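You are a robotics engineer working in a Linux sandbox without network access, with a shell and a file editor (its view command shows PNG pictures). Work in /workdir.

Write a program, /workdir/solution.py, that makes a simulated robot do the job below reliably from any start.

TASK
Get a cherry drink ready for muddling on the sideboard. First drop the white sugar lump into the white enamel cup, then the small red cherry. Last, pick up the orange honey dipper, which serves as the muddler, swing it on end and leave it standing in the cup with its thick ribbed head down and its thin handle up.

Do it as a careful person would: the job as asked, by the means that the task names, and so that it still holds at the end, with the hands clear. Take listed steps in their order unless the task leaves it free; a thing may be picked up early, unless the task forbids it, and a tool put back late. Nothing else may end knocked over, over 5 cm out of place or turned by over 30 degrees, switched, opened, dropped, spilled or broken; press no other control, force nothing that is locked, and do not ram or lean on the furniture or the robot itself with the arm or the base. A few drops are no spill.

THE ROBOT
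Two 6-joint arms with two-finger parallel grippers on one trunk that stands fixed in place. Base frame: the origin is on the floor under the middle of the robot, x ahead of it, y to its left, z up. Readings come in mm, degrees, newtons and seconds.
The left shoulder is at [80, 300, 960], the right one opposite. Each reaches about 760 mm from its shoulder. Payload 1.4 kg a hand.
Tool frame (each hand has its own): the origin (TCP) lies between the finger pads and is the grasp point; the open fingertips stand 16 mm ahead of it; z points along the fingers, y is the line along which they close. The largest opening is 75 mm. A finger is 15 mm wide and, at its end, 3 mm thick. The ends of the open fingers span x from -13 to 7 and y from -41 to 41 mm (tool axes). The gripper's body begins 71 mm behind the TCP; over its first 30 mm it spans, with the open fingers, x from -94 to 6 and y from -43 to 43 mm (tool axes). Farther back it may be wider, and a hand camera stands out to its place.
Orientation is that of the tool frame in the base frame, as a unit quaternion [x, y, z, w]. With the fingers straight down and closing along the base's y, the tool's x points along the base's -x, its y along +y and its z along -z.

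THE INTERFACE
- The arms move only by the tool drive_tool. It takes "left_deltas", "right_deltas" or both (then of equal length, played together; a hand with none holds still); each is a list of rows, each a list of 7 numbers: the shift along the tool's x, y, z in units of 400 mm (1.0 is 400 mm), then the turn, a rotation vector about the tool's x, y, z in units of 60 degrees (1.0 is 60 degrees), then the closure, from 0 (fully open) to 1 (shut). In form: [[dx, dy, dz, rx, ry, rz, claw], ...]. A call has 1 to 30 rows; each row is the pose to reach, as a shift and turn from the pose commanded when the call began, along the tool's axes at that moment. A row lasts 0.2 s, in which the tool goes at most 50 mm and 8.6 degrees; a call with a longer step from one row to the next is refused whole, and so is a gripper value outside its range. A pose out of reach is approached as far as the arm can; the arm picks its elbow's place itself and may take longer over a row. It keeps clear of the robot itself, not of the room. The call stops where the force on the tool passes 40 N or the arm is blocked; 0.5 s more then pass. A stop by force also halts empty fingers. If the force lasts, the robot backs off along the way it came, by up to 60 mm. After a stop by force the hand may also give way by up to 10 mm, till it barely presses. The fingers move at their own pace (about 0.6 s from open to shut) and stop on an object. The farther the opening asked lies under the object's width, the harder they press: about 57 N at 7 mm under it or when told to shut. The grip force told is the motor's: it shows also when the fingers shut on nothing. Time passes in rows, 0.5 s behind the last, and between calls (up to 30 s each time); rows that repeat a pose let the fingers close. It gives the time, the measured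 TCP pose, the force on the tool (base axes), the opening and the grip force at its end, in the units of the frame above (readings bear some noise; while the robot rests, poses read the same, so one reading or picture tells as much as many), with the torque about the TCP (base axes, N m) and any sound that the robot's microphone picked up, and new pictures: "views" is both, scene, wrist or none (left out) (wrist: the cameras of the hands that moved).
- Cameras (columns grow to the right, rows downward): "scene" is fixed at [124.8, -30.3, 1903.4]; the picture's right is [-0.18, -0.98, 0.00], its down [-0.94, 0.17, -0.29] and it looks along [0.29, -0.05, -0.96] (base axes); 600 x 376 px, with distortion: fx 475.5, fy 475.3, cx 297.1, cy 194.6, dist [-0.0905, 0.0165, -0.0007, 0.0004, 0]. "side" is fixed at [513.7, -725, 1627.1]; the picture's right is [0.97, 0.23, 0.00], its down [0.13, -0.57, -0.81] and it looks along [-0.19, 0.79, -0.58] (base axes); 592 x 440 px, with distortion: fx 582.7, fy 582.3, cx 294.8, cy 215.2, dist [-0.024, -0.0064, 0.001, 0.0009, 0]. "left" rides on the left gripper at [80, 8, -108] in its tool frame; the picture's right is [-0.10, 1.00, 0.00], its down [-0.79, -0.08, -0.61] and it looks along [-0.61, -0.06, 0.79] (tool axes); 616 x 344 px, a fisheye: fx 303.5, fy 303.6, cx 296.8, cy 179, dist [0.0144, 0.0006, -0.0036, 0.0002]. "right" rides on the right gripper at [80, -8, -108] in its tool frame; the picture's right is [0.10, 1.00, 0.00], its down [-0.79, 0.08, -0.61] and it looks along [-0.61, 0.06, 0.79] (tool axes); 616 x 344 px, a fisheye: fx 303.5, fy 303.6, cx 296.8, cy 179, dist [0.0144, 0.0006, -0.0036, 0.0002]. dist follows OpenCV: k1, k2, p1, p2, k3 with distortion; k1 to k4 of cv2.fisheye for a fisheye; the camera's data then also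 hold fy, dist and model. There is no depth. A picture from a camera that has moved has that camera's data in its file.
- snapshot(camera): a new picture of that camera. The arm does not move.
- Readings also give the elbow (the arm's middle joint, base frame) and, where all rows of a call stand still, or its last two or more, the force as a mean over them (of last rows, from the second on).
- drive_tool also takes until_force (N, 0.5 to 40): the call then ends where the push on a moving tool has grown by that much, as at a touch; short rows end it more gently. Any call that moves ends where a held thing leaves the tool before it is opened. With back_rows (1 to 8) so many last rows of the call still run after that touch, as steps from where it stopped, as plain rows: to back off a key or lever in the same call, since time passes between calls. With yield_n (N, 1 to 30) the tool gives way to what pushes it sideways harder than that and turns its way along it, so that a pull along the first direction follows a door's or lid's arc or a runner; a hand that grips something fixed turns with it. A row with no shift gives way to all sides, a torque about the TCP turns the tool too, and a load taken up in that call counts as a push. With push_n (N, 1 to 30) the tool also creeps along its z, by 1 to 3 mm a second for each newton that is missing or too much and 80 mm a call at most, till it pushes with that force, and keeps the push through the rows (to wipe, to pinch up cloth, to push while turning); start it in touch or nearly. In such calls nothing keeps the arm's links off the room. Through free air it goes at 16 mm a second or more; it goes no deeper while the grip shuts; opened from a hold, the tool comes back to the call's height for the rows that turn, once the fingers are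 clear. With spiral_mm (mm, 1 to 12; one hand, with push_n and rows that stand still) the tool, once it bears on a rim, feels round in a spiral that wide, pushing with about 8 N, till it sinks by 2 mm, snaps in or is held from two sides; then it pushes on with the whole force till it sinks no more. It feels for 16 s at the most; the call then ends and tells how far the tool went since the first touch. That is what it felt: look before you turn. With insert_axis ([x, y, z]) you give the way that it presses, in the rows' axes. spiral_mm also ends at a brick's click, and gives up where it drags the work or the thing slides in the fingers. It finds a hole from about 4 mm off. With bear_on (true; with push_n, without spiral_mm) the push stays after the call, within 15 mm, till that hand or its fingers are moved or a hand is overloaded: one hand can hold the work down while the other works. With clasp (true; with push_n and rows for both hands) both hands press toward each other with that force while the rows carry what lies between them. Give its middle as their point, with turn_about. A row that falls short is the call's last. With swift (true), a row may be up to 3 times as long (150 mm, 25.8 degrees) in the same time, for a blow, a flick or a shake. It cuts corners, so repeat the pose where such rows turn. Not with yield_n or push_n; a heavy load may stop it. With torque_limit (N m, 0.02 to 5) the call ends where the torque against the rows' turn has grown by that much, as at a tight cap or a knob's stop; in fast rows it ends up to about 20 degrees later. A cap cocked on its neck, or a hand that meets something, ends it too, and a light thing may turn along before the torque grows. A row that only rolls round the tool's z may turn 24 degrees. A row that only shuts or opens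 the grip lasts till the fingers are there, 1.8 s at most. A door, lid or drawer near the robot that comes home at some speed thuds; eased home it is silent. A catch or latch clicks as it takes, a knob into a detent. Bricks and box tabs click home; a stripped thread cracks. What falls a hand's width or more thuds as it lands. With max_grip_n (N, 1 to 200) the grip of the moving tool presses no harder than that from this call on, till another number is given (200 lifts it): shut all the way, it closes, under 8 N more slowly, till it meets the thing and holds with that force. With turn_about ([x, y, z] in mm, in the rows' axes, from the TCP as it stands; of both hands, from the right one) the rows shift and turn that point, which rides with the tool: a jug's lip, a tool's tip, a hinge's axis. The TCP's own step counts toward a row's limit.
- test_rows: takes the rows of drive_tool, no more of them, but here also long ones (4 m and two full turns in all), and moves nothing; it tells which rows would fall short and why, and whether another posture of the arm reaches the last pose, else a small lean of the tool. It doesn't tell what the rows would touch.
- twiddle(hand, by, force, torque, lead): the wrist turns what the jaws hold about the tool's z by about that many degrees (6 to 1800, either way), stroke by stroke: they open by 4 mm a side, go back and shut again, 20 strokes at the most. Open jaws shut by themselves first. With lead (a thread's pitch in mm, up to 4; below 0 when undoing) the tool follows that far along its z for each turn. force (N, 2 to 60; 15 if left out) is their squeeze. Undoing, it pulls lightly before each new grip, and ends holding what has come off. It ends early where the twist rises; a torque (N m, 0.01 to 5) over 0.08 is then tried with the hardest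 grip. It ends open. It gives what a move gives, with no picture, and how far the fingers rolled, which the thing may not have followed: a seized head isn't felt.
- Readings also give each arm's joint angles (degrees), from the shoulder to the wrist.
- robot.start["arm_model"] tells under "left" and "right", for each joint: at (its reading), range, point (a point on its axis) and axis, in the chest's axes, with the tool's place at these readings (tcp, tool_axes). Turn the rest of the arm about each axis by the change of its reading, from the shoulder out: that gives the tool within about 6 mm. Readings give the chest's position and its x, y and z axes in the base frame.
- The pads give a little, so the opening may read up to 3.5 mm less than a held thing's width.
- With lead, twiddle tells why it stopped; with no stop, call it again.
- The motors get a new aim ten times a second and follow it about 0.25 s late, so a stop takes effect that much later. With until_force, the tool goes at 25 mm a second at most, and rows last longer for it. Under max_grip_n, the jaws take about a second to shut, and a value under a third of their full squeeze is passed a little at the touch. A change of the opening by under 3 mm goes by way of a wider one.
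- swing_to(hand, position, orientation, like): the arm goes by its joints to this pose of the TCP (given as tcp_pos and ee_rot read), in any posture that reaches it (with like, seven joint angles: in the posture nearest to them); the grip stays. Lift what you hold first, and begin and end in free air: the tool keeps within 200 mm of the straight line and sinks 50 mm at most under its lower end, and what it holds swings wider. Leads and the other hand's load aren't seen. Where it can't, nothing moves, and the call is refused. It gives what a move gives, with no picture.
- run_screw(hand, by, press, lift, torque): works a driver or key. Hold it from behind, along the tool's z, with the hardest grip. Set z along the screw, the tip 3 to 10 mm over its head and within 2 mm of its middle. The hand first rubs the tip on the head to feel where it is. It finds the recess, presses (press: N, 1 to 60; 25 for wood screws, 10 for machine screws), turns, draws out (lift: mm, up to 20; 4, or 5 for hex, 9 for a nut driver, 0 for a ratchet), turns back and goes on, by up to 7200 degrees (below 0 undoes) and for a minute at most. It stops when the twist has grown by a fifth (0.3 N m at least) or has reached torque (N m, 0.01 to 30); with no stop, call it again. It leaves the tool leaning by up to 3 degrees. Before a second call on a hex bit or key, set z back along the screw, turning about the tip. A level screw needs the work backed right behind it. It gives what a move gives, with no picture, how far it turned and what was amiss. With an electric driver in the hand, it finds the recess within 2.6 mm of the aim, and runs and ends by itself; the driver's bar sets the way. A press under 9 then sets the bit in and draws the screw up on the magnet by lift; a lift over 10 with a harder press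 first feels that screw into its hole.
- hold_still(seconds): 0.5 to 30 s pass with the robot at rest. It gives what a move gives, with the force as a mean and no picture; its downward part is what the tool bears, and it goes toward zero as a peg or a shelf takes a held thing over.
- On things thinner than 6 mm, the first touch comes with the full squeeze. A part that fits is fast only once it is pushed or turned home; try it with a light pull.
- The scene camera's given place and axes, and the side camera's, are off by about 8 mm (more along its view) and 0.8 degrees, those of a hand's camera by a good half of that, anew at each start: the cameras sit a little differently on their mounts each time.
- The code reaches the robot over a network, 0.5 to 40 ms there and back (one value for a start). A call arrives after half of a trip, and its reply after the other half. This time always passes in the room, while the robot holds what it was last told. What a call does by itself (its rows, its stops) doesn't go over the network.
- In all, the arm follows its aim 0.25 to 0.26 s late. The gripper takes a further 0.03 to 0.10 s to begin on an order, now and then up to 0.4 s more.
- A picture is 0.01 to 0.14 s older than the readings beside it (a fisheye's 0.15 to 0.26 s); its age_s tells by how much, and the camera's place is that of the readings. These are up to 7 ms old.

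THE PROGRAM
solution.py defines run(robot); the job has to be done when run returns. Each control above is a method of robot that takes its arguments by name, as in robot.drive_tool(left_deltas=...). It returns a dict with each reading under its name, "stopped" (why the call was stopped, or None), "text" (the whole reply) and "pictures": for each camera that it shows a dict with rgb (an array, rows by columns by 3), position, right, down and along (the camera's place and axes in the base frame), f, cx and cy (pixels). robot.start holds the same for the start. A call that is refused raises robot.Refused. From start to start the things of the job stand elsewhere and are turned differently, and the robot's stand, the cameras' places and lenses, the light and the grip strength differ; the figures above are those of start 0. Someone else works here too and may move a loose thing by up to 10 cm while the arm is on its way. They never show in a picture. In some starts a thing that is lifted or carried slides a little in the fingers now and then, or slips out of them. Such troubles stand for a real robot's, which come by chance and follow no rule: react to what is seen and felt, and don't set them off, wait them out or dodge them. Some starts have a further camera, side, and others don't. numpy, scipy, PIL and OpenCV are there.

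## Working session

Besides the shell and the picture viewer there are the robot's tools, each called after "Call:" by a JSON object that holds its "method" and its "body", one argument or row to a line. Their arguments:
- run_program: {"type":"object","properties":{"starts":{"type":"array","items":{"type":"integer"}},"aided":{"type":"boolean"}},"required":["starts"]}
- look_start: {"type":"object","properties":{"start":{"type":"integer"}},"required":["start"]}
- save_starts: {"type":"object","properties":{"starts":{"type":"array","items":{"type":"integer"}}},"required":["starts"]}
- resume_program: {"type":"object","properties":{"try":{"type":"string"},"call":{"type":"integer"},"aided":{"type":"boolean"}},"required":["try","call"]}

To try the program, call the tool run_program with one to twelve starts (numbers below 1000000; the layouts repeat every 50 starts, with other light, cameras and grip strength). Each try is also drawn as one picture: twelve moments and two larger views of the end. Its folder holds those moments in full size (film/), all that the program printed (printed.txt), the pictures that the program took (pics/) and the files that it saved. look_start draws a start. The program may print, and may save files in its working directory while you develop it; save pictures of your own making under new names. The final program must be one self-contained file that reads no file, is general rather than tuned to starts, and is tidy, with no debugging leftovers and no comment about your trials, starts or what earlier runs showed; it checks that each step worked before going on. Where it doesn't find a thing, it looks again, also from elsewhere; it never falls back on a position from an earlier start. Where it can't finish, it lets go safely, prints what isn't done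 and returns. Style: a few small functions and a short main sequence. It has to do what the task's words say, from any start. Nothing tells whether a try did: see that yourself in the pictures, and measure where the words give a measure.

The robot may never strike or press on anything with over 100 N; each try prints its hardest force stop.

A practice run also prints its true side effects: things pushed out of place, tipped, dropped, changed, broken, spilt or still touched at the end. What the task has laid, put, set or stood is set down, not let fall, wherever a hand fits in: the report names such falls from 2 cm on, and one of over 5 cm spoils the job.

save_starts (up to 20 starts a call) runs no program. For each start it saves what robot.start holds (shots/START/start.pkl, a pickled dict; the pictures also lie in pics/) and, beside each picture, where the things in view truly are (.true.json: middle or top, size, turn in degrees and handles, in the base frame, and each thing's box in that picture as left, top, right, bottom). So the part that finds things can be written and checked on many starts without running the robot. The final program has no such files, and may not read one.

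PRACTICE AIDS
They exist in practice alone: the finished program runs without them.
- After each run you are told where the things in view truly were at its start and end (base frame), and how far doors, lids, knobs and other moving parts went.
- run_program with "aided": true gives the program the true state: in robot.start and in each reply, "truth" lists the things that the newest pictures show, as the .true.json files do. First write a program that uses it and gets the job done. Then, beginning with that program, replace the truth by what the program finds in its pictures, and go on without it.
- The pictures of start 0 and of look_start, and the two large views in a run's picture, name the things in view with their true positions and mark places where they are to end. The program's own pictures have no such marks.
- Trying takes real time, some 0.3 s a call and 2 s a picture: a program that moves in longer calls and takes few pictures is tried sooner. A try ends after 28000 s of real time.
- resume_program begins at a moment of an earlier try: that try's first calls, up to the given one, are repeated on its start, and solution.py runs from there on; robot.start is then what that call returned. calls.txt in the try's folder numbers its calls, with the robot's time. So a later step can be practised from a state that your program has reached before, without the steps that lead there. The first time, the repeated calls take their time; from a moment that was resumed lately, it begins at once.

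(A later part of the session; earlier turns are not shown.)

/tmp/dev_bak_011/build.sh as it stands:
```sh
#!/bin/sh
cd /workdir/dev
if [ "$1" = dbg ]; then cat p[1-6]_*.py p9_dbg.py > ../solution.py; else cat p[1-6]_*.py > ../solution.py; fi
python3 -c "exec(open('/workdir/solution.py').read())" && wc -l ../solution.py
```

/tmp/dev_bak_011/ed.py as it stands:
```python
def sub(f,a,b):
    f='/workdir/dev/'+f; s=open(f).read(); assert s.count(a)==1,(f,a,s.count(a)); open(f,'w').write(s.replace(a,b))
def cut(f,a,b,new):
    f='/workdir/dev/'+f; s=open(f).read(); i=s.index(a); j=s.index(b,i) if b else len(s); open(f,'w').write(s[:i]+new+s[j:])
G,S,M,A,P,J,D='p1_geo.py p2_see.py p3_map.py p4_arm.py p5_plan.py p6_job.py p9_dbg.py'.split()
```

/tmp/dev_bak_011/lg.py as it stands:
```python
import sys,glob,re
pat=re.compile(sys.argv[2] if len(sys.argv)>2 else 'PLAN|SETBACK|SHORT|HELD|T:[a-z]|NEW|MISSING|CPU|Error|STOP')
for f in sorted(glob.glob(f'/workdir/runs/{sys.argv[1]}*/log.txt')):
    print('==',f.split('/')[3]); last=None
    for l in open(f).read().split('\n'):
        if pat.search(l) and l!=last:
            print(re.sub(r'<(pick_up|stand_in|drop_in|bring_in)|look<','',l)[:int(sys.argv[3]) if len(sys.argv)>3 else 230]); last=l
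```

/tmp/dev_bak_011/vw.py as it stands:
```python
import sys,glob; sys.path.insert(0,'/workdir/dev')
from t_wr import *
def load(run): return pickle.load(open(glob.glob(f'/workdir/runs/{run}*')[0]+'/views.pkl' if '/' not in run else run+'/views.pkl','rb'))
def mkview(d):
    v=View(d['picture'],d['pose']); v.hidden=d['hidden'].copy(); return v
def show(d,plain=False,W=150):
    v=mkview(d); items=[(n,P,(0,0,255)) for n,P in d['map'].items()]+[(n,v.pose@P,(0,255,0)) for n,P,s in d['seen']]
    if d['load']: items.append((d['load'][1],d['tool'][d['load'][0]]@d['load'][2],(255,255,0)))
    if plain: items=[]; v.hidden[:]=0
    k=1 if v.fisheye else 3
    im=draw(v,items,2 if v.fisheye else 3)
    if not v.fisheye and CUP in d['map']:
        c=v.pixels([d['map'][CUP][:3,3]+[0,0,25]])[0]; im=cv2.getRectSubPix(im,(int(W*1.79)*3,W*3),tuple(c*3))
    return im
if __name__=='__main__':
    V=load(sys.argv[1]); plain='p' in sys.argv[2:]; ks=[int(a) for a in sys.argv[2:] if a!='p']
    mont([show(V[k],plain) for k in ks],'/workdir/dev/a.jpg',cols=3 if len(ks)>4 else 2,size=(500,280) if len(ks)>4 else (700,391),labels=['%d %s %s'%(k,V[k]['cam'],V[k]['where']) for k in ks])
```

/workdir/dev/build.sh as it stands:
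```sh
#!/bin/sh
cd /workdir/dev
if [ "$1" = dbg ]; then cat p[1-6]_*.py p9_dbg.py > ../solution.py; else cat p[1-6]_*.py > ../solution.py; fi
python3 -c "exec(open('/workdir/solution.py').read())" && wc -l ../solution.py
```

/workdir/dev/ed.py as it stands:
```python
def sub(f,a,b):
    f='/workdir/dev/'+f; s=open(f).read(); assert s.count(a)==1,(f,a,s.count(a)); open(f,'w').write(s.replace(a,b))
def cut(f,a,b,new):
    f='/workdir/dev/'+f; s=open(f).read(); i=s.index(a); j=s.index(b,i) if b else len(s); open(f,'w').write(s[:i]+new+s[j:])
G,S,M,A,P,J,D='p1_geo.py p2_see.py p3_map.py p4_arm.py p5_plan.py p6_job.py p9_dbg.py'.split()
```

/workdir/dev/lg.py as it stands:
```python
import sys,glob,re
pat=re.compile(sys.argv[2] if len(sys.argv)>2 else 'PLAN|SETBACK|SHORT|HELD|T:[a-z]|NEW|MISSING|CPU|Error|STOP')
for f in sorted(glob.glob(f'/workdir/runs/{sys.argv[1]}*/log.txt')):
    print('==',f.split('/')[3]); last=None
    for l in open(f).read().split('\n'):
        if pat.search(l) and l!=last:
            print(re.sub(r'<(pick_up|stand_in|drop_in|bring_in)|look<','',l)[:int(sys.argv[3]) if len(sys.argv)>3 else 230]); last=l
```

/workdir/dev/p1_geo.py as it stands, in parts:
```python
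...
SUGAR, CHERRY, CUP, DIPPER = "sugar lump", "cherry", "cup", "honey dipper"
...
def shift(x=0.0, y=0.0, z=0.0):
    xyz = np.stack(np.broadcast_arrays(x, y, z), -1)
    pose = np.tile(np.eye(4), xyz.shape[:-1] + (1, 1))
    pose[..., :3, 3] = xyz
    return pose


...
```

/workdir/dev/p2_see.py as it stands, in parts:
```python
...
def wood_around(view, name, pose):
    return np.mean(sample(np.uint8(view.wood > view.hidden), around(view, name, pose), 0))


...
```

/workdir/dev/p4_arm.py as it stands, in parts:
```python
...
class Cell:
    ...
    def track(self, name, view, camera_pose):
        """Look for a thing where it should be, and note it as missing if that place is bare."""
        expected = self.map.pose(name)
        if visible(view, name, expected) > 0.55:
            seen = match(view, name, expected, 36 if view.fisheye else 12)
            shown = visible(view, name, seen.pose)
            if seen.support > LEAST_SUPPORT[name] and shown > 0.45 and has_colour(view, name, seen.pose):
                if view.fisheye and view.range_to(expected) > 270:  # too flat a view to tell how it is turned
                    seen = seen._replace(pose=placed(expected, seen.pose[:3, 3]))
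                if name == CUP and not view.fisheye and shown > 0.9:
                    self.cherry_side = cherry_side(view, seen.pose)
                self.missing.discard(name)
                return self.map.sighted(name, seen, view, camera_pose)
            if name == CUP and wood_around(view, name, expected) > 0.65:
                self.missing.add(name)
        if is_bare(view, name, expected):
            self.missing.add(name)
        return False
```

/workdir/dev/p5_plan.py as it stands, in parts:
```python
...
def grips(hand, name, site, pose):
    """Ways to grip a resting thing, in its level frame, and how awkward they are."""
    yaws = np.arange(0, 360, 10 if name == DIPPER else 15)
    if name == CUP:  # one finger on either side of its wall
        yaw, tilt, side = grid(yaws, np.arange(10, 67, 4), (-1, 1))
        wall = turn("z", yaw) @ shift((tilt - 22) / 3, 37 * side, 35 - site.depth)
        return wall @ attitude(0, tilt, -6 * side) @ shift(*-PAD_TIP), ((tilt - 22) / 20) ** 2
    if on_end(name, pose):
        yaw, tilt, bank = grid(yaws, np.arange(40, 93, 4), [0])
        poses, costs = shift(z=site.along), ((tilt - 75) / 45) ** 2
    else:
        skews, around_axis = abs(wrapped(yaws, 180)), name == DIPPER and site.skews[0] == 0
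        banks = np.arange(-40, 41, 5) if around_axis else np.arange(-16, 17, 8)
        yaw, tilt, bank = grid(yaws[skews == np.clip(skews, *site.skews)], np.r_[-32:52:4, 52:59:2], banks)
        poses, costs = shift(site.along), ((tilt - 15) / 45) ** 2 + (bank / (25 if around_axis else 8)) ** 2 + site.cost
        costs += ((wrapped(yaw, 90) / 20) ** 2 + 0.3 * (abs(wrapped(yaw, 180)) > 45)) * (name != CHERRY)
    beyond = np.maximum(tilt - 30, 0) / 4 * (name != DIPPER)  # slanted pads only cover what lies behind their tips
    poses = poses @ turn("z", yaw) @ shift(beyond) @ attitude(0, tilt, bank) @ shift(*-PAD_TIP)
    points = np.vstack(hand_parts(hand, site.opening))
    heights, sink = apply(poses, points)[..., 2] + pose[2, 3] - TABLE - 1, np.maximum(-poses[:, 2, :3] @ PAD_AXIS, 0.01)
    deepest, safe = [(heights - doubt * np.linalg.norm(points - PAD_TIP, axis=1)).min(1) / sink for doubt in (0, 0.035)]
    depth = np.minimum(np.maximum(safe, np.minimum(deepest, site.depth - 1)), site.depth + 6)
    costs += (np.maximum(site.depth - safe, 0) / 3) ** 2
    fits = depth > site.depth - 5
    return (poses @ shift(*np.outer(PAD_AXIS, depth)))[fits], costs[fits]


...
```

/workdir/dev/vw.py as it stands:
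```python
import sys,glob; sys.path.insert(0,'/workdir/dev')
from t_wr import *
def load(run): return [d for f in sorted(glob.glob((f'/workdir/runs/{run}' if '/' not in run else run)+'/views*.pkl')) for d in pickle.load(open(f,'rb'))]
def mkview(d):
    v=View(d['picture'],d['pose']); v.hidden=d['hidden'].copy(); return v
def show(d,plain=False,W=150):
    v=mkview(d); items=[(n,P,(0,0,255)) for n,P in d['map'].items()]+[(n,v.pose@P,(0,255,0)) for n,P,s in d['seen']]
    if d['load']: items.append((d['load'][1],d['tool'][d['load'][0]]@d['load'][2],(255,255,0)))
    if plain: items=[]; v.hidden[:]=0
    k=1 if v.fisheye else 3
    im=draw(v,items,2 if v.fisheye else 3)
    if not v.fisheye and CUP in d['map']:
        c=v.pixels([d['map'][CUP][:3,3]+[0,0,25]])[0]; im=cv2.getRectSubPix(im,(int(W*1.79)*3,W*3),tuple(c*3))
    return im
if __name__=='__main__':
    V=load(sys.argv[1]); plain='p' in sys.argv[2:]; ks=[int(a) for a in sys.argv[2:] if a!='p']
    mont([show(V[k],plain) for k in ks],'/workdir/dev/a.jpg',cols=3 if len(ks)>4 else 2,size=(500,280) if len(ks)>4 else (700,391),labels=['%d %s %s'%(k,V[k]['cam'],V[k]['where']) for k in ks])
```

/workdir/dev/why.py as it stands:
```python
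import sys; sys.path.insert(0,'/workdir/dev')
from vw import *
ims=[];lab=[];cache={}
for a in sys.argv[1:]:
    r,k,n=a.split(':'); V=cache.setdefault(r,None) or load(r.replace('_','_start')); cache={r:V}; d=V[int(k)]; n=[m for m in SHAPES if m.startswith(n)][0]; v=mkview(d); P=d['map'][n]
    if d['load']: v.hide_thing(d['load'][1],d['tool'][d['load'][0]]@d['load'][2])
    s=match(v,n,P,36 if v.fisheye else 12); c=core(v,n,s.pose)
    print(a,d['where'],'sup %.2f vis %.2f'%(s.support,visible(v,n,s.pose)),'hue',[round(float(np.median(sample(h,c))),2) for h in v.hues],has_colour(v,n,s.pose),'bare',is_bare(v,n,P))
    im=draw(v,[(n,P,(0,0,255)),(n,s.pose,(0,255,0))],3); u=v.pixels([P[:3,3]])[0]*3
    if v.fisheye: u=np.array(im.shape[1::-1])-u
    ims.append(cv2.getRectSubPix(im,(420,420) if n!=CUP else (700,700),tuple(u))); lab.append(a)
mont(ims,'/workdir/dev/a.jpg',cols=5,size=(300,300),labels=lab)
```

View /workdir/dev/a.jpg

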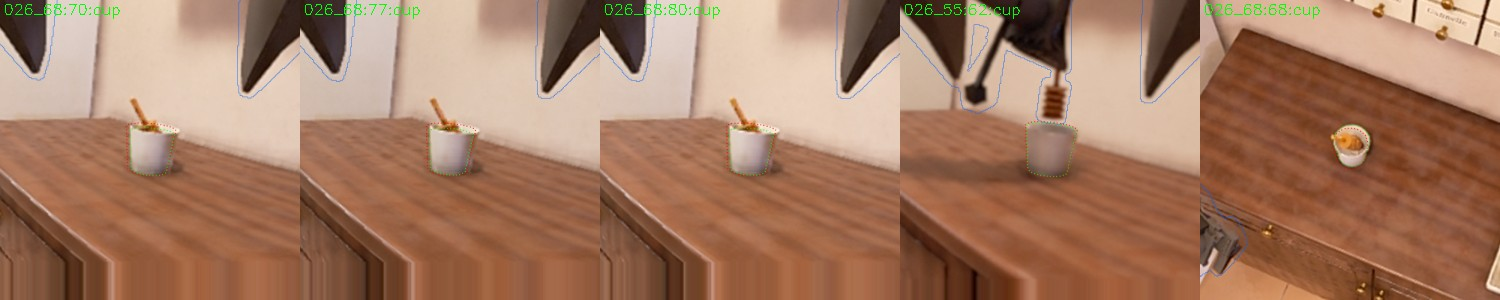

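```bash
cd /workdir && grep -n "" runs/026_start88/log.txt | sed -n '/PLAN honey/,$p' | cut -c1-210 | grep -E "PLAN|SETBACK|view(4[6-9]|5[0-9])|take_hold|set_opening|lower" | head -60; python3 dev/vw.py 026_start88 51 52 53 54
```

```text
100:PLAN honey dipper right relay 61 9.4 cost 8.1 tilt 24 bank -5 (20 34 62 62 -13 -42)
101:#137 t131 travel<bring_in<take_hold r n10 at (450 -56 1021) err (-3.5 -1.0 -1.0 -0.1 0.5 0.4) lead (3 2 -1) el53 low 114.3 F (-8 -6 -6) w 74.8 0.1  
102:#139 view36 right look<bring_in<take_hold T: | Rcup e14.7 s0.98 | Rhon e1.7 s0.75
104:#141 t135 travel<bring_in<take_hold r n8 at (472 -69 1024) err (2.3 1.7 0.5 -0.3 -0.7 -0.6) lead (0 -1 -3) el27 low 111.9 F (2 1 2) w 74.8 0.1  
105:#143 view37 right look<bring_in<take_hold T: | Rhon e1.9 s0.67 | Rcup e1.0 s0.98
107:#145 t140 travel<bring_in<take_hold r n14 at (447 -27 1023) err (-0.5 -1.8 -0.4 0.4 0.7 0.9) lead (1 1 -2) el27 low 113.4 F (-5 -6 -4) w 74.8 0.1  
108:#147 view38 right look<bring_in<take_hold T: | Rcup e1.0 s0.99
110:PLAN honey dipper right relay 61 9.4 cost 8.1 tilt 24 bank -5 (20 37 58 64 -13 -44)
111:#149 t146 travel<take_hold<pick_up r n14 at (499 -137 998) err (0.2 0.8 -6.9 -0.8 0.9 -1.0) lead (0 -0 5) el41 low 89.2 F (1 -1 -1) w 27.6 0.0  
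112:#150 view39 scene look<take_hold<pick_up T:
113:#152 view40 right look<take_hold<pick_up T: side(-1.0 0.3) | Scup e0.6 s1.00 | Shon e1.2 s0.98 | Rhon e1.4 s0.67
114:#153 t149 reach<take_hold<pick_up r n3 at (506 -131 960) err (0.5 -0.7 2.0 0.1 0.1 0.1) lead (-0 1 3) el51 low 51.7 F (3 2 1) w 27.6 0.0  
115:#155 view41 right look<take_hold<pick_up T: | Rhon e1.9 s0.76
116:#156 t151 reach<take_hold<pick_up r n2 at (512 -128 941) err (0.9 -1.1 10.6 0.6 -1.1 0.1) lead (-1 2 -8) el56 low 32.1 F (0 -0 3) w 27.6 0.0  
117:#157 t152 reach<take_hold<pick_up r n1 at (511 -126 931) err (-0.1 1.8 -0.8 -0.0 -0.2 0.3) lead (-1 0 -7) el56 low 22.9 F (0 -0 3) w 27.6 0.0  
118:#159 view42 right look<take_hold<pick_up T:
119:#160 t154 reach<take_hold<pick_up r n1 at (513 -126 918) err (-0.6 -0.8 -0.3 -0.0 0.0 0.0) lead (-1 1 -7) el57 low 9.4 F (-2 -0 2) w 27.6 0.1  
120:#162 view43 right look<take_hold<pick_up T:
121:#163 t156 reach<take_hold<pick_up r n1 at (516 -124 910) err (0.9 0.0 0.3 -0.0 0.0 0.0) lead (-2 1 -7) el57 low 2.0 F (1 -2 2) w 27.6 0.1  
122:#164 t157 set_opening<take_hold<pick_up r n1 at (515 -124 909) err (-0.8 0.5 -1.1 0.1 0.1 -0.4) lead (-1 0 -6) el58 low 1.7 F (-4 -2 0) w 9.1 37.7 {'max_grip_n': 40} 
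127:#172 view46 right look<set_down T: | HELD was ang 156.1 grip(-4 0 6) foot(39 -151 991) | HELD fit ang 154.1 grip(-8 0 7) foot(41 -152 987) | Lcup e0.8 s0.99
130:#175 t171 lower<set_down r n5 at (544 -177 993) err (0.1 -0.2 12.9 -0.6 -0.5 -0.1) lead (0 -2 -14) el54 low 5.2 F (-1 -0 5) w 9.4 37.3  
131:#176 t172 relax<lower<set_down r n1 at (544 -177 993) err (0.5 -1.3 -9.6 -0.3 0.3 -0.2) lead (0 -1 -5) el54 low 5.6 F (4 6 2) w 9.4 37.7  
132:#177 t173 set_opening<let_go<set_down r n1 at (544 -177 993) err (0.0 0.3 -0.2 -0.0 0.1 0.1) lead (0 -1 -5) el54 low 33.3 F (0 2 2) w 28.0 0.0  
135:#181 view47 scene look<search T:hon(545 -192 940 90 890)
136:#183 view48 left look<search T:
137:#185 view49 right look<search T: side(-0.9 0.4) | Scup e0.6 s1.00 | Shon e5.7 s1.00 | Lcup e0.4 s0.99 | Lhon e2.8 s0.89 | Rhon e10.1 s0.92 | Rcup e1.4 s0.97
138:PLAN honey dipper right direct 61 9.4 cost 0.1 tilt 68 bank 0 (26 16 98 7 42 21)
139:PLAN honey dipper right direct 61 9.4 cost 0.1 tilt 68 bank 0 (26 16 98 7 42 21)
140:#187 t188 travel<take_hold<pick_up r n15 at (476 -159 1083) err (-1.8 -3.1 -3.8 -0.0 0.9 0.3) lead (3 1 2) el87 low 143.3 F (-3 -4 -3) w 28.1 0.0  
141:#188 view50 scene look<take_hold<pick_up T:
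142:#190 view51 right look<take_hold<pick_up T: side(-1.0 0.3) | Scup e0.5 s1.00
143:#191 t190 reach<take_hold<pick_up r n4 at (508 -163 1029) err (2.2 3.2 7.7 0.5 -1.1 -0.2) lead (0 -2 -6) el95 low 85.1 F (0 1 2) w 28.1 0.1  
144:#192 t191 reach<take_hold<pick_up r n1 at (506 -166 1021) err (-0.1 -1.0 -2.0 -0.1 -0.1 -0.3) lead (0 -1 -4) el97 low 78.8 F (1 2 3) w 28.1 0.0  
145:#194 view52 right look<take_hold<pick_up T: | Rhon e2.1 s0.89
146:#195 t193 reach<take_hold<pick_up r n2 at (523 -173 996) err (-0.2 -0.6 1.9 -0.1 0.2 0.1) lead (0 -1 -6) el98 low 54.5 F (0 2 3) w 28.1 0.1  
147:#197 view53 right look<take_hold<pick_up T: | Rhon e1.6 s0.87
148:#198 t195 reach<take_hold<pick_up r n1 at (530 -175 981) err (-0.6 0.1 -0.8 0.3 0.2 0.4) lead (0 -0 -5) el99 low 39.9 F (-0 2 3) w 28.1 0.1  
149:#200 view54 right look<take_hold<pick_up T: | Rhon e2.7 s0.82
150:#201 t197 reach<take_hold<pick_up r n1 at (535 -176 974) err (-0.5 0.6 0.2 0.2 -0.0 0.1) lead (0 -1 -6) el99 low 32.3 F (-0 1 2) w 28.1 0.1  
151:#202 t199 set_opening<take_hold<pick_up r n1 at (535 -177 973) err (0.2 -0.5 -0.5 -0.1 0.0 -0.1) lead (0 -0 -5) el99 low 31.8 F (-1 -0 0) w 0.0 20.8 {'max_grip_n': 40} 
152:SETBACK the fingers missed the honey dipper
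153:#203 t200 set_opening<recover r n1 at (535 -177 973) err (-0.0 0.1 -0.1 0.0 0.1 -0.0) lead (0 -1 -5) el99 low 31.9 F (-1 -1 1) w 15.0 0.1  
155:PLAN honey dipper right direct 61 9.4 cost 0.1 tilt 68 bank 0 (12 9 108 -5 -7 -3)
156:PLAN honey dipper right direct 61 9.4 cost 0.1 tilt 68 bank 0 (12 9 108 -5 -7 -3)
157:#206 t205 travel<take_hold<pick_up r n9 at (477 -201 1094) err (0.2 -0.0 7.2 -0.1 -0.5 -0.3) lead (-1 -1 0) el101 low 151.1 F (5 2 2) w 28.2 0.1  
158:#207 view55 scene look<take_hold<pick_up T:hon(550 -195 940 90 890)
159:#209 view56 right look<take_hold<pick_up T: side(-0.9 0.4) | Scup e0.4 s1.00 | Shon e6.6 s1.00
160:#210 t208 reach<take_hold<pick_up r n4 at (506 -194 1028) err (-1.2 -2.3 6.5 0.1 -0.7 0.3) lead (0 1 -6) el109 low 84.8 F (-1 -0 2) w 28.2 0.2  
161:#211 t209 reach<take_hold<pick_up r n1 at (506 -190 1021) err (-0.7 1.4 -2.1 0.1 -0.1 -0.1) lead (1 -0 -4) el110 low 78.5 F (-3 -1 -0) w 28.2 0.1  
162:#213 view57 right look<take_hold<pick_up T: | Rhon e9.7 s0.88 | Rcup e5.6 s0.66
163:#214 t211 reach<take_hold<pick_up r n2 at (523 -185 986) err (-3.5 0.4 -7.4 -0.1 1.1 0.5) lead (4 -1 4) el109 low 47.1 F (-4 -0 1) w 28.2 0.0  
164:#215 t212 reach<take_hold<pick_up r n1 at (526 -185 991) err (0.1 -0.0 -1.5 -0.1 0.1 -0.1) lead (4 -1 5) el109 low 49.7 F (-1 0 0) w 28.2 0.1  
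165:#217 view58 right look<take_hold<pick_up T: | Rhon e3.5 s0.87
166:#218 t214 reach<take_hold<pick_up r n1 at (535 -182 985) err (0.3 0.5 2.9 -0.1 -0.2 -0.2) lead (4 -1 2) el108 low 42.5 F (-2 -0 -0) w 28.2 0.0  
167:#220 view59 right look<take_hold<pick_up T: | Rhon e1.4 s0.87
168:#221 t216 reach<take_hold<pick_up r n1 at (541 -180 974) err (0.4 -0.3 0.5 -0.1 0.1 0.0) lead (3 -1 1) el108 low 32.9 F (-4 -1 2) w 28.2 0.0  
169:#222 t217 set_opening<take_hold<pick_up r n1 at (543 -181 976) err (2.0 -0.2 1.6 0.1 -0.6 0.0) lead (1 -1 -0) el108 low 33.1 F (-2 0 -1) w 9.2 37.2 {'max_grip_n': 40} 
183:#242 t236 lower<stand_in r n6 at (494 34 994) err (2.1 2.7 12.1 1.1 -1.2 0.1) lead (0 -4 -14) el84 low 16.9 F (-0 0 2) w 9.2 37.1  
184:#243 t236 relax<lower<stand_in r n1 at (494 34 994) err (0.7 -2.0 -9.4 -0.8 0.7 -0.1) lead (0 -1 -5) el84 low 17.4 F (2 2 2) w 9.2 37.2  
```

View /workdir/dev/a.jpg

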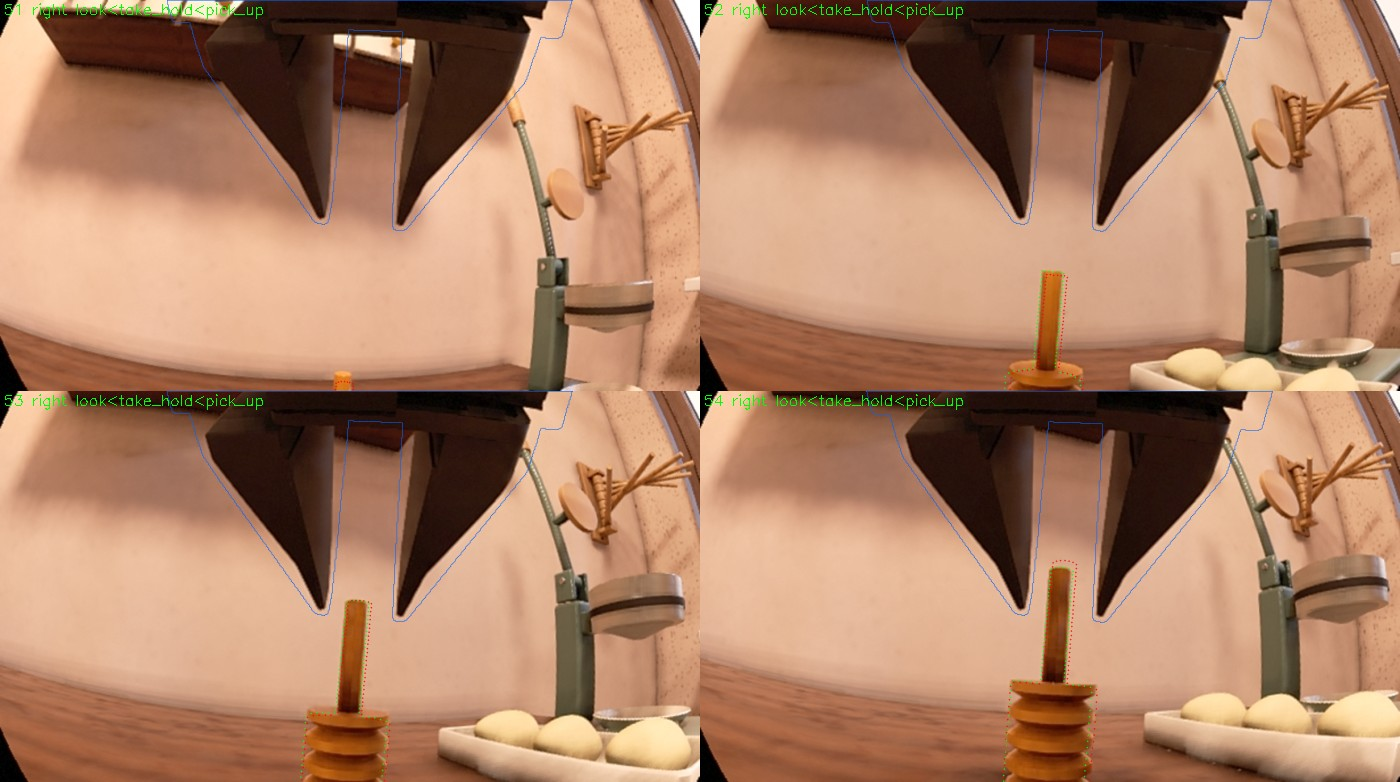

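```bash
cd /workdir && python3 - <<'E'
import sys; sys.path.insert(0,'/workdir/dev')
from ed import *
sub(P,"""        poses, costs = shift(z=site.along), ((tilt - 75) / 45) ** 2
""","""        poses, costs, beyond = shift(z=site.along), ((tilt - 75) / 45) ** 2, 6
""")
sub(P,"""    beyond = np.maximum(tilt - 30, 0) / 4 * (name != DIPPER)  # slanted pads only cover what lies behind their tips
""","""        beyond = np.maximum(tilt - 30, 0) / 4 * (name != DIPPER)  # slanted pads only cover what lies behind their tips
""")
sub(A,"""            if name == CUP and wood_around(view, name, expected) > 0.65:""","""            if name == CUP and seen.support < 0.45 and wood_around(view, name, expected) > 0.65:""")
E
python3 dev/lg.py 026_start76 'SETBACK|PLAN|MISSING|T:[a-z]|NEW|set_opening' 200 | head -40;  python3 dev/lg.py 026_start66 'SETBACK|PLAN|MISSING|T:[a-z]|NEW|view4[01]' 200 | tail -22 | head -12; python3 dev/vw.py 026_start76 12 13 22 23; cp dev/a.jpg dev/b.jpg; python3 dev/vw.py 026_start66 38 39 40 41
```

```text
== 026_start76
#6 view0 left calibrate<get_ready T:sug(699 122 896 0 890) cup(484 72 925 0 890) che(503 233 900 14 886) hon(649 -197 906 0 890)
#27 view6 right search T: | Shon e-1.0 s1.00 NEW(664 -227) | Ssug e-1.0 s1.00 NEW(704 110) | Lsug e15.5 s0.85 | Lhon e17.7 s0.94 | Lche e-1.0 s0.96 NEW(496 228) | Lcup e-1.0 s1.00 NEW(485 61) | Rcup e
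PLAN sugar lump left direct 0 22 cost 4.0 tilt 52 bank 0 (-19 59 32 38 -13 -11)
#33 view7 left bring_in<take_hold T:cup(530 17 925 0 890) | Lsug e7.9 s0.91 | Lhon e9.5 s0.95
PLAN sugar lump left direct 0 22 cost 3.4 tilt 52 bank 0 (-19 58 35 37 -13 -10)
#62 t61 set_opening<take_hold l n1 at (688 122 909) err (3.4 0.7 4.0 -0.4 -0.8 0.1) lead (1 3 -7) el36 low 4.9 F (-6 2 -0) w 30.0 10.4 {'max_grip_n': 14} 
SETBACK stopped in row 6 (left hand): the held thing left the tool; the commanded pose is now the measured one
#68 t69 set_opening<recover l n1 at (576 66 1016) err (-0.0 0.0 -0.1 -0.0 -0.0 -0.0) lead (-3 -3 -1) el39 low 109.9 F (-2 2 -0) w 14.7 0.1  
#71 view15 scene search<is_in_cup T:sug(553 84 896 0 890)
#75 view17 right search<is_in_cup T: | Sche e1.4 s0.95 | Shon e0.4 s1.00 | Lche e8.5 s0.95 | Lcup e26.6 s1.00 NEW(525 14) | Lhon e5.5 s0.67 | Lsug e-1.0 s0.86 NEW(553 76) | Rcup e5.2 s0.87 | Rhon e1.2
PLAN sugar lump left direct 0 22 cost 3.6 tilt 48 bank 0 (-14 53 36 76 46 69)
#95 view23 left take_hold T: | Lsug e24.7 s0.88 NEW(577 -5) | Lcup e2.8 s0.85
SETBACK the sugar lump is not where it was
PLAN sugar lump right direct 0 22 cost 10.2 tilt -28 bank 8 (18 59 29 75 -24 111)
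   MISSING {'sugar lump'}
PLAN sugar lump right direct 0 22 cost 9.7 tilt -28 bank 8 (18 60 27 76 -24 111)
   MISSING {'sugar lump'}
SETBACK the sugar lump is not where it was
#122 view31 right search<is_in_cup T: side(0.8 0.7) | Scup e2.2 s0.74 | Sche e1.1 s0.95 | Shon e0.2 s1.00 | Lche e5.7 s0.91 | Lcup e2.7 s1.00 | Lhon e4.1 s0.67 | Lsug e77.7 s0.87 NEW(550 84) | Rcup e5
PLAN sugar lump left direct 0 22 cost 2.9 tilt -24 bank 0 (-12 56 31 87 23 -104)
#142 t156 set_opening<take_hold l n1 at (550 90 909) err (0.0 -0.3 0.7 -0.2 -0.2 -0.0) lead (-1 -2 -5) el32 low 2.5 F (5 0 2) w 17.4 14.9 {'max_grip_n': 14} 
#146 view38 scene check_cup<sight_cup T:sug(459 -15 1006 52 991)
#148 view39 left check_cup<sight_cup T:sug(459 -15 1005 52 991)
#157 view41 left check_cup T:sug(540 8 976 61 961)
#161 t175 set_opening<let_go l n1 at (528 21 955) err (-0.2 -0.2 -0.1 0.0 -0.0 -0.5) lead (0 1 9) el46 low 48.9 F (4 -3 0) w 27.6 0.1  
#166 view43 scene search<is_in_cup T:sug(544 8 908 54 894)
   MISSING {'sugar lump'}
PLAN cherry left direct 0 22 cost 3.0 tilt 20 bank 0 (-10 31 67 67 -13 -38)
#186 t201 set_opening<take_hold l n1 at (493 234 909) err (0.5 -0.4 -0.6 -0.2 -0.1 -0.1) lead (-1 1 -5) el68 low 1.6 F (-3 -0 0) w 21.3 13.4 {'max_grip_n': 12} 
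#190 view51 scene check_cup<sight_cup T:che(462 -13 995 16 981)
#200 view54 left check_cup T:che(525 17 980 20 966)
#205 t218 set_opening<let_go l n1 at (512 29 967) err (0.3 1.3 -0.1 -0.1 0.2 0.1) lead (1 -1 8) el39 low 60.3 F (-2 1 -2) w 31.1 0.0  
#210 view56 scene search<is_in_cup T:sug(546 9 909 61 894) che(519 1 903 106 885)
   MISSING {'cherry'}
PLAN honey dipper right direct 61 9.4 cost 1.6 tilt -20 bank -15 (22 55 33 72 16 -104)
#226 view62 right take_hold T: | Rhon e7.3 s0.87 NEW(664 -214)
#234 t246 set_opening<take_hold r n1 at (623 -165 908) err (0.7 -0.5 1.1 0.0 -0.3 -0.3) lead (-0 1 4) el33 low -0.5 F (1 2 0) w 9.3 36.5 {'max_grip_n': 40} 
#238 view64 scene check_cup<sight_cup T:hon(500 -87 1058 52 1008)
#240 view65 right check_cup<sight_cup T:hon(500 -85 1057 52 1007)
PLAN honey dipper right relay 0 52 cost 10.7 tilt 44 bank 0 (16 49 42 48 16 18)
PLAN honey dipper right relay 0 52 cost 10.7 tilt 44 bank 0 (16 50 41 48 16 18)
#146 view40 right take_hold T: side(-0.8 -0.6) | Scup e0.5 s1.00
#149 view41 right take_hold T:
SETBACK the honey dipper is not where it was
PLAN honey dipper right relay 0 31 cost 19.3 tilt 44 bank -10 (8 52 40 49 -23 -40)
#172 view49 right take_hold T:hon(663 -149 906 0 890)
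#179 view50 scene set_down T:hon(520 -205 1004 12 985)
#194 view53 scene search T:hon(567 -196 906 0 890)
PLAN honey dipper right relay 0 31 cost 24.1 tilt 28 bank 0 (8 37 59 60 -15 -30)
#206 view58 right take_hold T:hon(497 -133 906 0 890) | Rhon e83.9 s0.67 NEW(480 -144)
SETBACK the honey dipper is not where it was
```

View /workdir/dev/b.jpg

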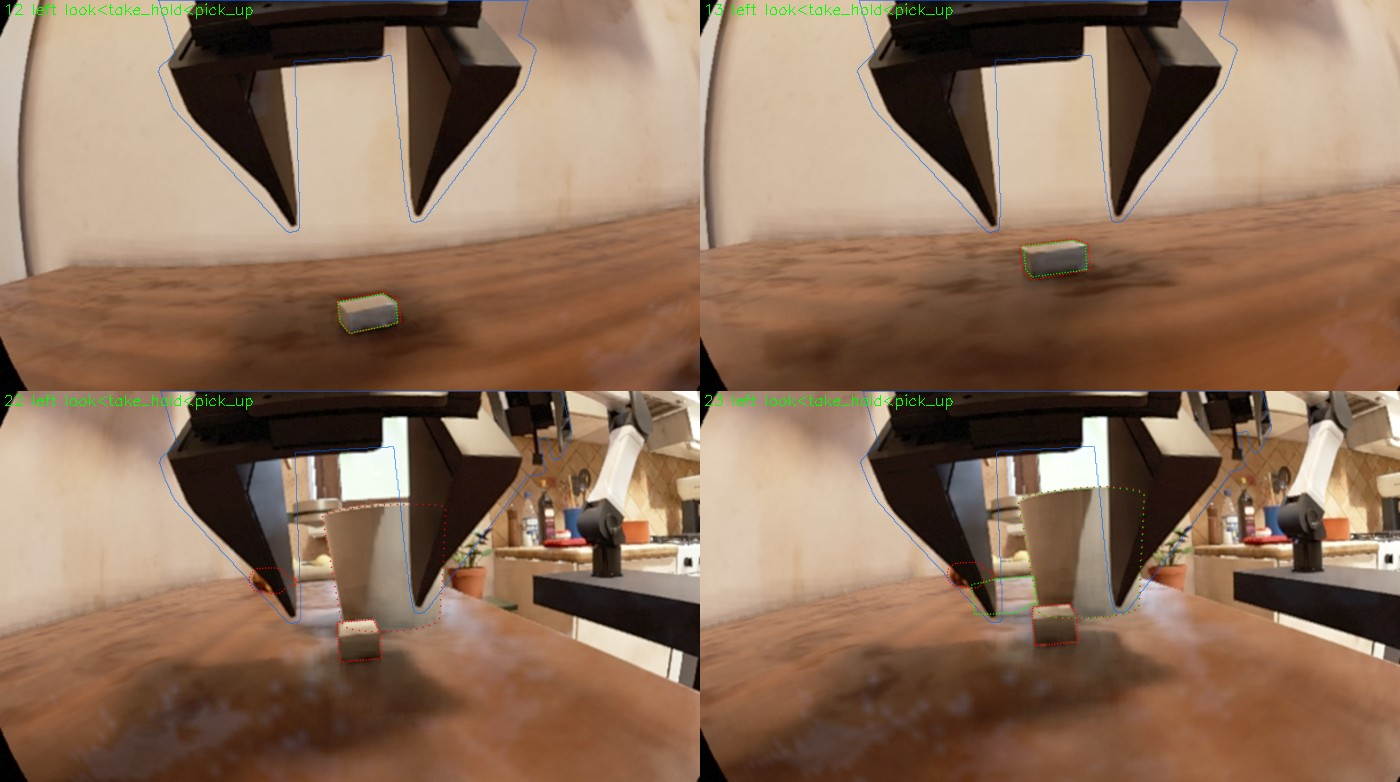

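View /workdir/dev/a.jpg

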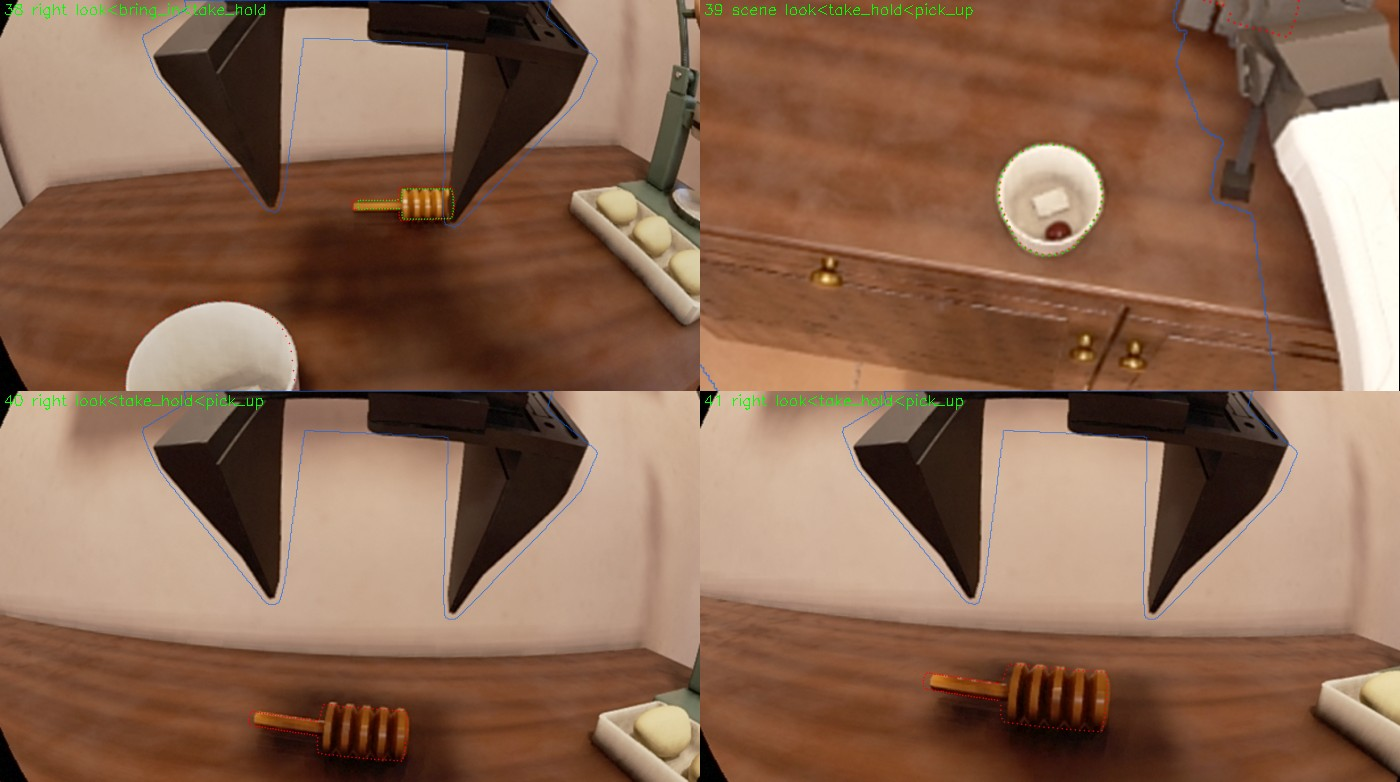

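```bash
cd /workdir && python3 dev/why.py 026_66:40:hon 026_66:41:hon 026_66:38:hon; cat dev/t_trk.py
```

```text
026_66:40:hon look<take_hold<pick_up sup 0.81 vis 1.00 hue [1.14, 0.19] False bare False
026_66:41:hon look<take_hold<pick_up sup 0.65 vis 1.00 hue [1.16, 0.0] False bare False
026_66:38:hon look<bring_in<take_hold sup 0.79 vis 0.81 hue [0.67, 1.09] True bare False
"""Replays track() on saved views: counts confirmed / unconfirmed / missing / far-off, against the truth."""
import sys,glob; sys.path.insert(0,'/workdir/dev')
from vw import *
for f in('p3_map','p4_arm'): exec(open(f'/workdir/dev/{f}.py').read())
from collections import Counter
from multiprocessing import Pool
class FM:
    def __init__(s,P): s.P=P; s.seen=None
    def pose(s,n): return s.P
    def sighted(s,n,seen,v,cp): s.seen=seen; return True
def job(run):
    V=load(run); C=Counter(); out=[]
    for k,d in enumerate(V):
        if not d['map'] or d['where'].startswith('is_in_cup'): continue
        v=mkview(d)
        if d['load']: v.hide_thing(d['load'][1],d['tool'][d['load'][0]]@d['load'][2])
        for n in sorted(d['map'],key=lambda n:v.range_to(d['map'][n])):
            P=d['map'][n]; t=d['truth'].get(n)
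            if t is None or np.linalg.norm(true_pose(t)[:2,3]-P[:2,3])>28: continue
            later=[e['map'][n] for e in V[k:k+8] if n in e['map'] and e['truth'][n]['centre']==t['centre']]; ref=np.median([e[:3,3] for e in later],0)
            c=Cell.__new__(Cell); c.map=FM(P); c.missing=set(); vis=visible(v,n,P)>.55
            ok=c.track(n,v,None); key=n[:3]+('W' if v.fisheye else 'S')
            if ok:
                ray=unit(c.map.seen.pose[:3,3]-v.pose[:3,3]); e=np.linalg.norm(np.cross(ray,P[:3,3]-v.pose[:3,3])); C[key,'ok']+=1
                if e>10 and k>9 and 'bring_in' not in d['where'] or e>45: C[key,'far']+=1; out.append((run[-11:],k,n[:3],'far %.0f s%.2f'%(e,c.map.seen.support)))
            elif c.missing: C[key,'MISS']+=1; out.append((run[-11:],k,n[:3],'missing'))
            elif vis: C[key,'un']+=1; out+=[(run[-11:],k,n[:3],'unconfirmed r%.0f'%v.range_to(P))]*int(v.range_to(P)<260)
            v.hide_thing(n,P)
    return C,out
if __name__=='__main__':
    runs=sorted({r for a in sys.argv[1:] for r in glob.glob('/workdir/runs/'+a+'*') if glob.glob(r+'/views*.pkl')})
    R=Pool(2).map(job,runs,1); C=sum([r[0] for r in R],Counter())
    for key in sorted({k[0] for k in C}): print(key,{k[1]:x for k,x in C.items() if k[0]==key})
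    print(*[' '.join(map(str,o)) for o in sum([r[1] for r in R],[])[:60]],sep='; ')
```

```bash
cd /workdir && sh dev/build.sh dbg && time python3 dev/t_trk.py 025 026 018 2>&1 | cut -c1-2500
```

```text
1461 ../solution.py
cheS {'ok': 77, 'un': 5, 'far': 1}
cheW {'ok': 352, 'far': 6, 'un': 5, 'MISS': 1}
cupS {'ok': 345, 'far': 4}
cupW {'ok': 955, 'un': 30, 'far': 10}
honS {'ok': 225, 'far': 2, 'un': 2}
honW {'ok': 719, 'un': 24, 'far': 10}
sugS {'ok': 8}
sugW {'ok': 164, 'un': 9, 'far': 1}
018_start24 17 che far 12 s1.00; 018_start24 19 che far 12 s1.00; 018_start24 22 che far 12 s1.00; 018_start24 41 hon unconfirmed r175; 018_start25 20 cup unconfirmed r207; 018_start25 30 cup far 13 s0.73; 018_start25 31 cup unconfirmed r144; 018_start25 59 hon far 11 s0.98; 018_start25 86 cup far 11 s1.00; 018_start25 87 cup far 11 s0.96; 018_start26 13 sug unconfirmed r161; 018_start26 14 sug unconfirmed r149; 018_start26 18 hon far 12 s0.79; 018_start27 10 che far 13 s0.90; 018_start27 11 che far 15 s0.87; 018_start27 42 cup unconfirmed r252; 018_start27 43 cup unconfirmed r245; 018_start28 27 che far 10 s0.86; 018_start29 27 che unconfirmed r136; 018_start30 51 cup far 12 s0.65; 018_start31 40 cup unconfirmed r182; 018_start31 40 hon unconfirmed r208; 025_start32 13 sug unconfirmed r156; 025_start32 14 sug unconfirmed r148; 025_start32 21 che far 12 s1.00; 025_start32 21 cup far 12 s0.98; 025_start33 30 hon far 12 s0.54; 025_start33 32 hon far 12 s0.61; 025_start33 42 hon unconfirmed r210; 025_start33 43 hon unconfirmed r203; 025_start34 14 cup unconfirmed r210; 025_start34 15 cup far 18 s0.93; 025_start34 16 cup far 14 s0.96; 025_start36 24 che missing; 025_start36 24 hon far 19 s0.82; 025_start36 37 hon far 11 s0.84; 025_start37 43 hon unconfirmed r211; 025_start37 50 cup unconfirmed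 r259; 025_start39 38 hon unconfirmed r250; 025_start39 40 hon unconfirmed r221; 025_start39 65 cup far 10 s0.76; 026_start55 17 cup far 12 s0.62; 026_start55 46 hon unconfirmed r203; 026_start55 52 hon far 13 s0.74; 026_start60 21 hon far 11 s0.72; 026_start60 42 hon unconfirmed r155; 026_start61 14 sug unconfirmed r140; 026_start61 14 cup far 11 s0.65; 026_start66 40 hon unconfirmed r226; 026_start66 41 hon unconfirmed r189; 026_start66 48 hon unconfirmed r159; 026_start66 49 hon unconfirmed r149; 026_start66 53 hon far 12 s1.00; 026_start66 80 cup far 11 s1.00; 026_start66 81 cup far 11 s0.97; 026_start68 24 hon far 15 s0.86; 026_start68 27 cup unconfirmed r159; 026_start68 42 hon unconfirmed r162; 026_start68 43 hon unconfirmed r152; 026_start68 59 hon unconfirmed r242
real	1m6.799s
user	2m6.357s
sys	0m2.140s
```

```bash
cd /workdir && python3 dev/why.py 018_24:41:hon 018_31:40:hon 025_33:42:hon 025_33:43:hon 025_37:43:hon 025_39:40:hon 026_55:46:hon 026_60:42:hon 026_66:48:hon 026_68:42:hon 018_26:13:sug 025_32:13:sug 026_61:14:sug 025_36:24:che 018_29:27:che
```

```text
018_24:41:hon look<take_hold<pick_up sup 0.49 vis 1.00 hue [0.8, 0.55] True bare False
018_31:40:hon look<take_hold<pick_up sup 0.69 vis 0.73 hue [1.23, 0.22] False bare False
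025_33:42:hon look<take_hold<pick_up sup 0.65 vis 0.88 hue [1.38, -0.04] False bare False
025_33:43:hon look<take_hold<pick_up sup 0.60 vis 0.77 hue [1.44, -0.33] False bare False
025_37:43:hon look<take_hold<pick_up sup 0.80 vis 0.68 hue [1.49, -0.04] False bare False
025_39:40:hon look<take_hold<pick_up sup 0.48 vis 0.73 hue [0.68, 1.37] True bare False
026_55:46:hon look<take_hold<pick_up sup 0.63 vis 0.78 hue [1.43, 0.02] False bare False
026_60:42:hon look<take_hold<pick_up sup 0.50 vis 1.00 hue [0.84, 0.59] True bare False
026_66:48:hon look<take_hold<pick_up sup 0.67 vis 1.00 hue [0.88, 0.28] False bare False
026_68:42:hon look<take_hold<pick_up sup 0.79 vis 1.00 hue [1.08, 0.08] False bare False
018_26:13:sug look<take_hold<pick_up sup 0.70 vis 1.00 hue [0.26, 0.03] True bare False
025_32:13:sug look<take_hold<pick_up sup 0.42 vis 1.00 hue [0.5, 0.09] False bare False
026_61:14:sug look<take_hold<pick_up sup 0.54 vis 1.00 hue [0.4, 0.12] False bare False
025_36:24:che look<search<is_in_cup sup 0.00 vis 0.27 hue [nan, nan] False bare True
018_29:27:che look<take_hold<pick_up sup 0.82 vis 1.00 hue [0.69, -0.34] False bare False
numpy/_core/fromnumeric.py:3860: RuntimeWarning: Mean of empty slice.
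  return _methods._mean(a, axis=axis, dtype=dtype,
numpy/_core/_methods.py:144: RuntimeWarning: invalid value encountered in divide
  ret = ret.dtype.type(ret / rcount)
```

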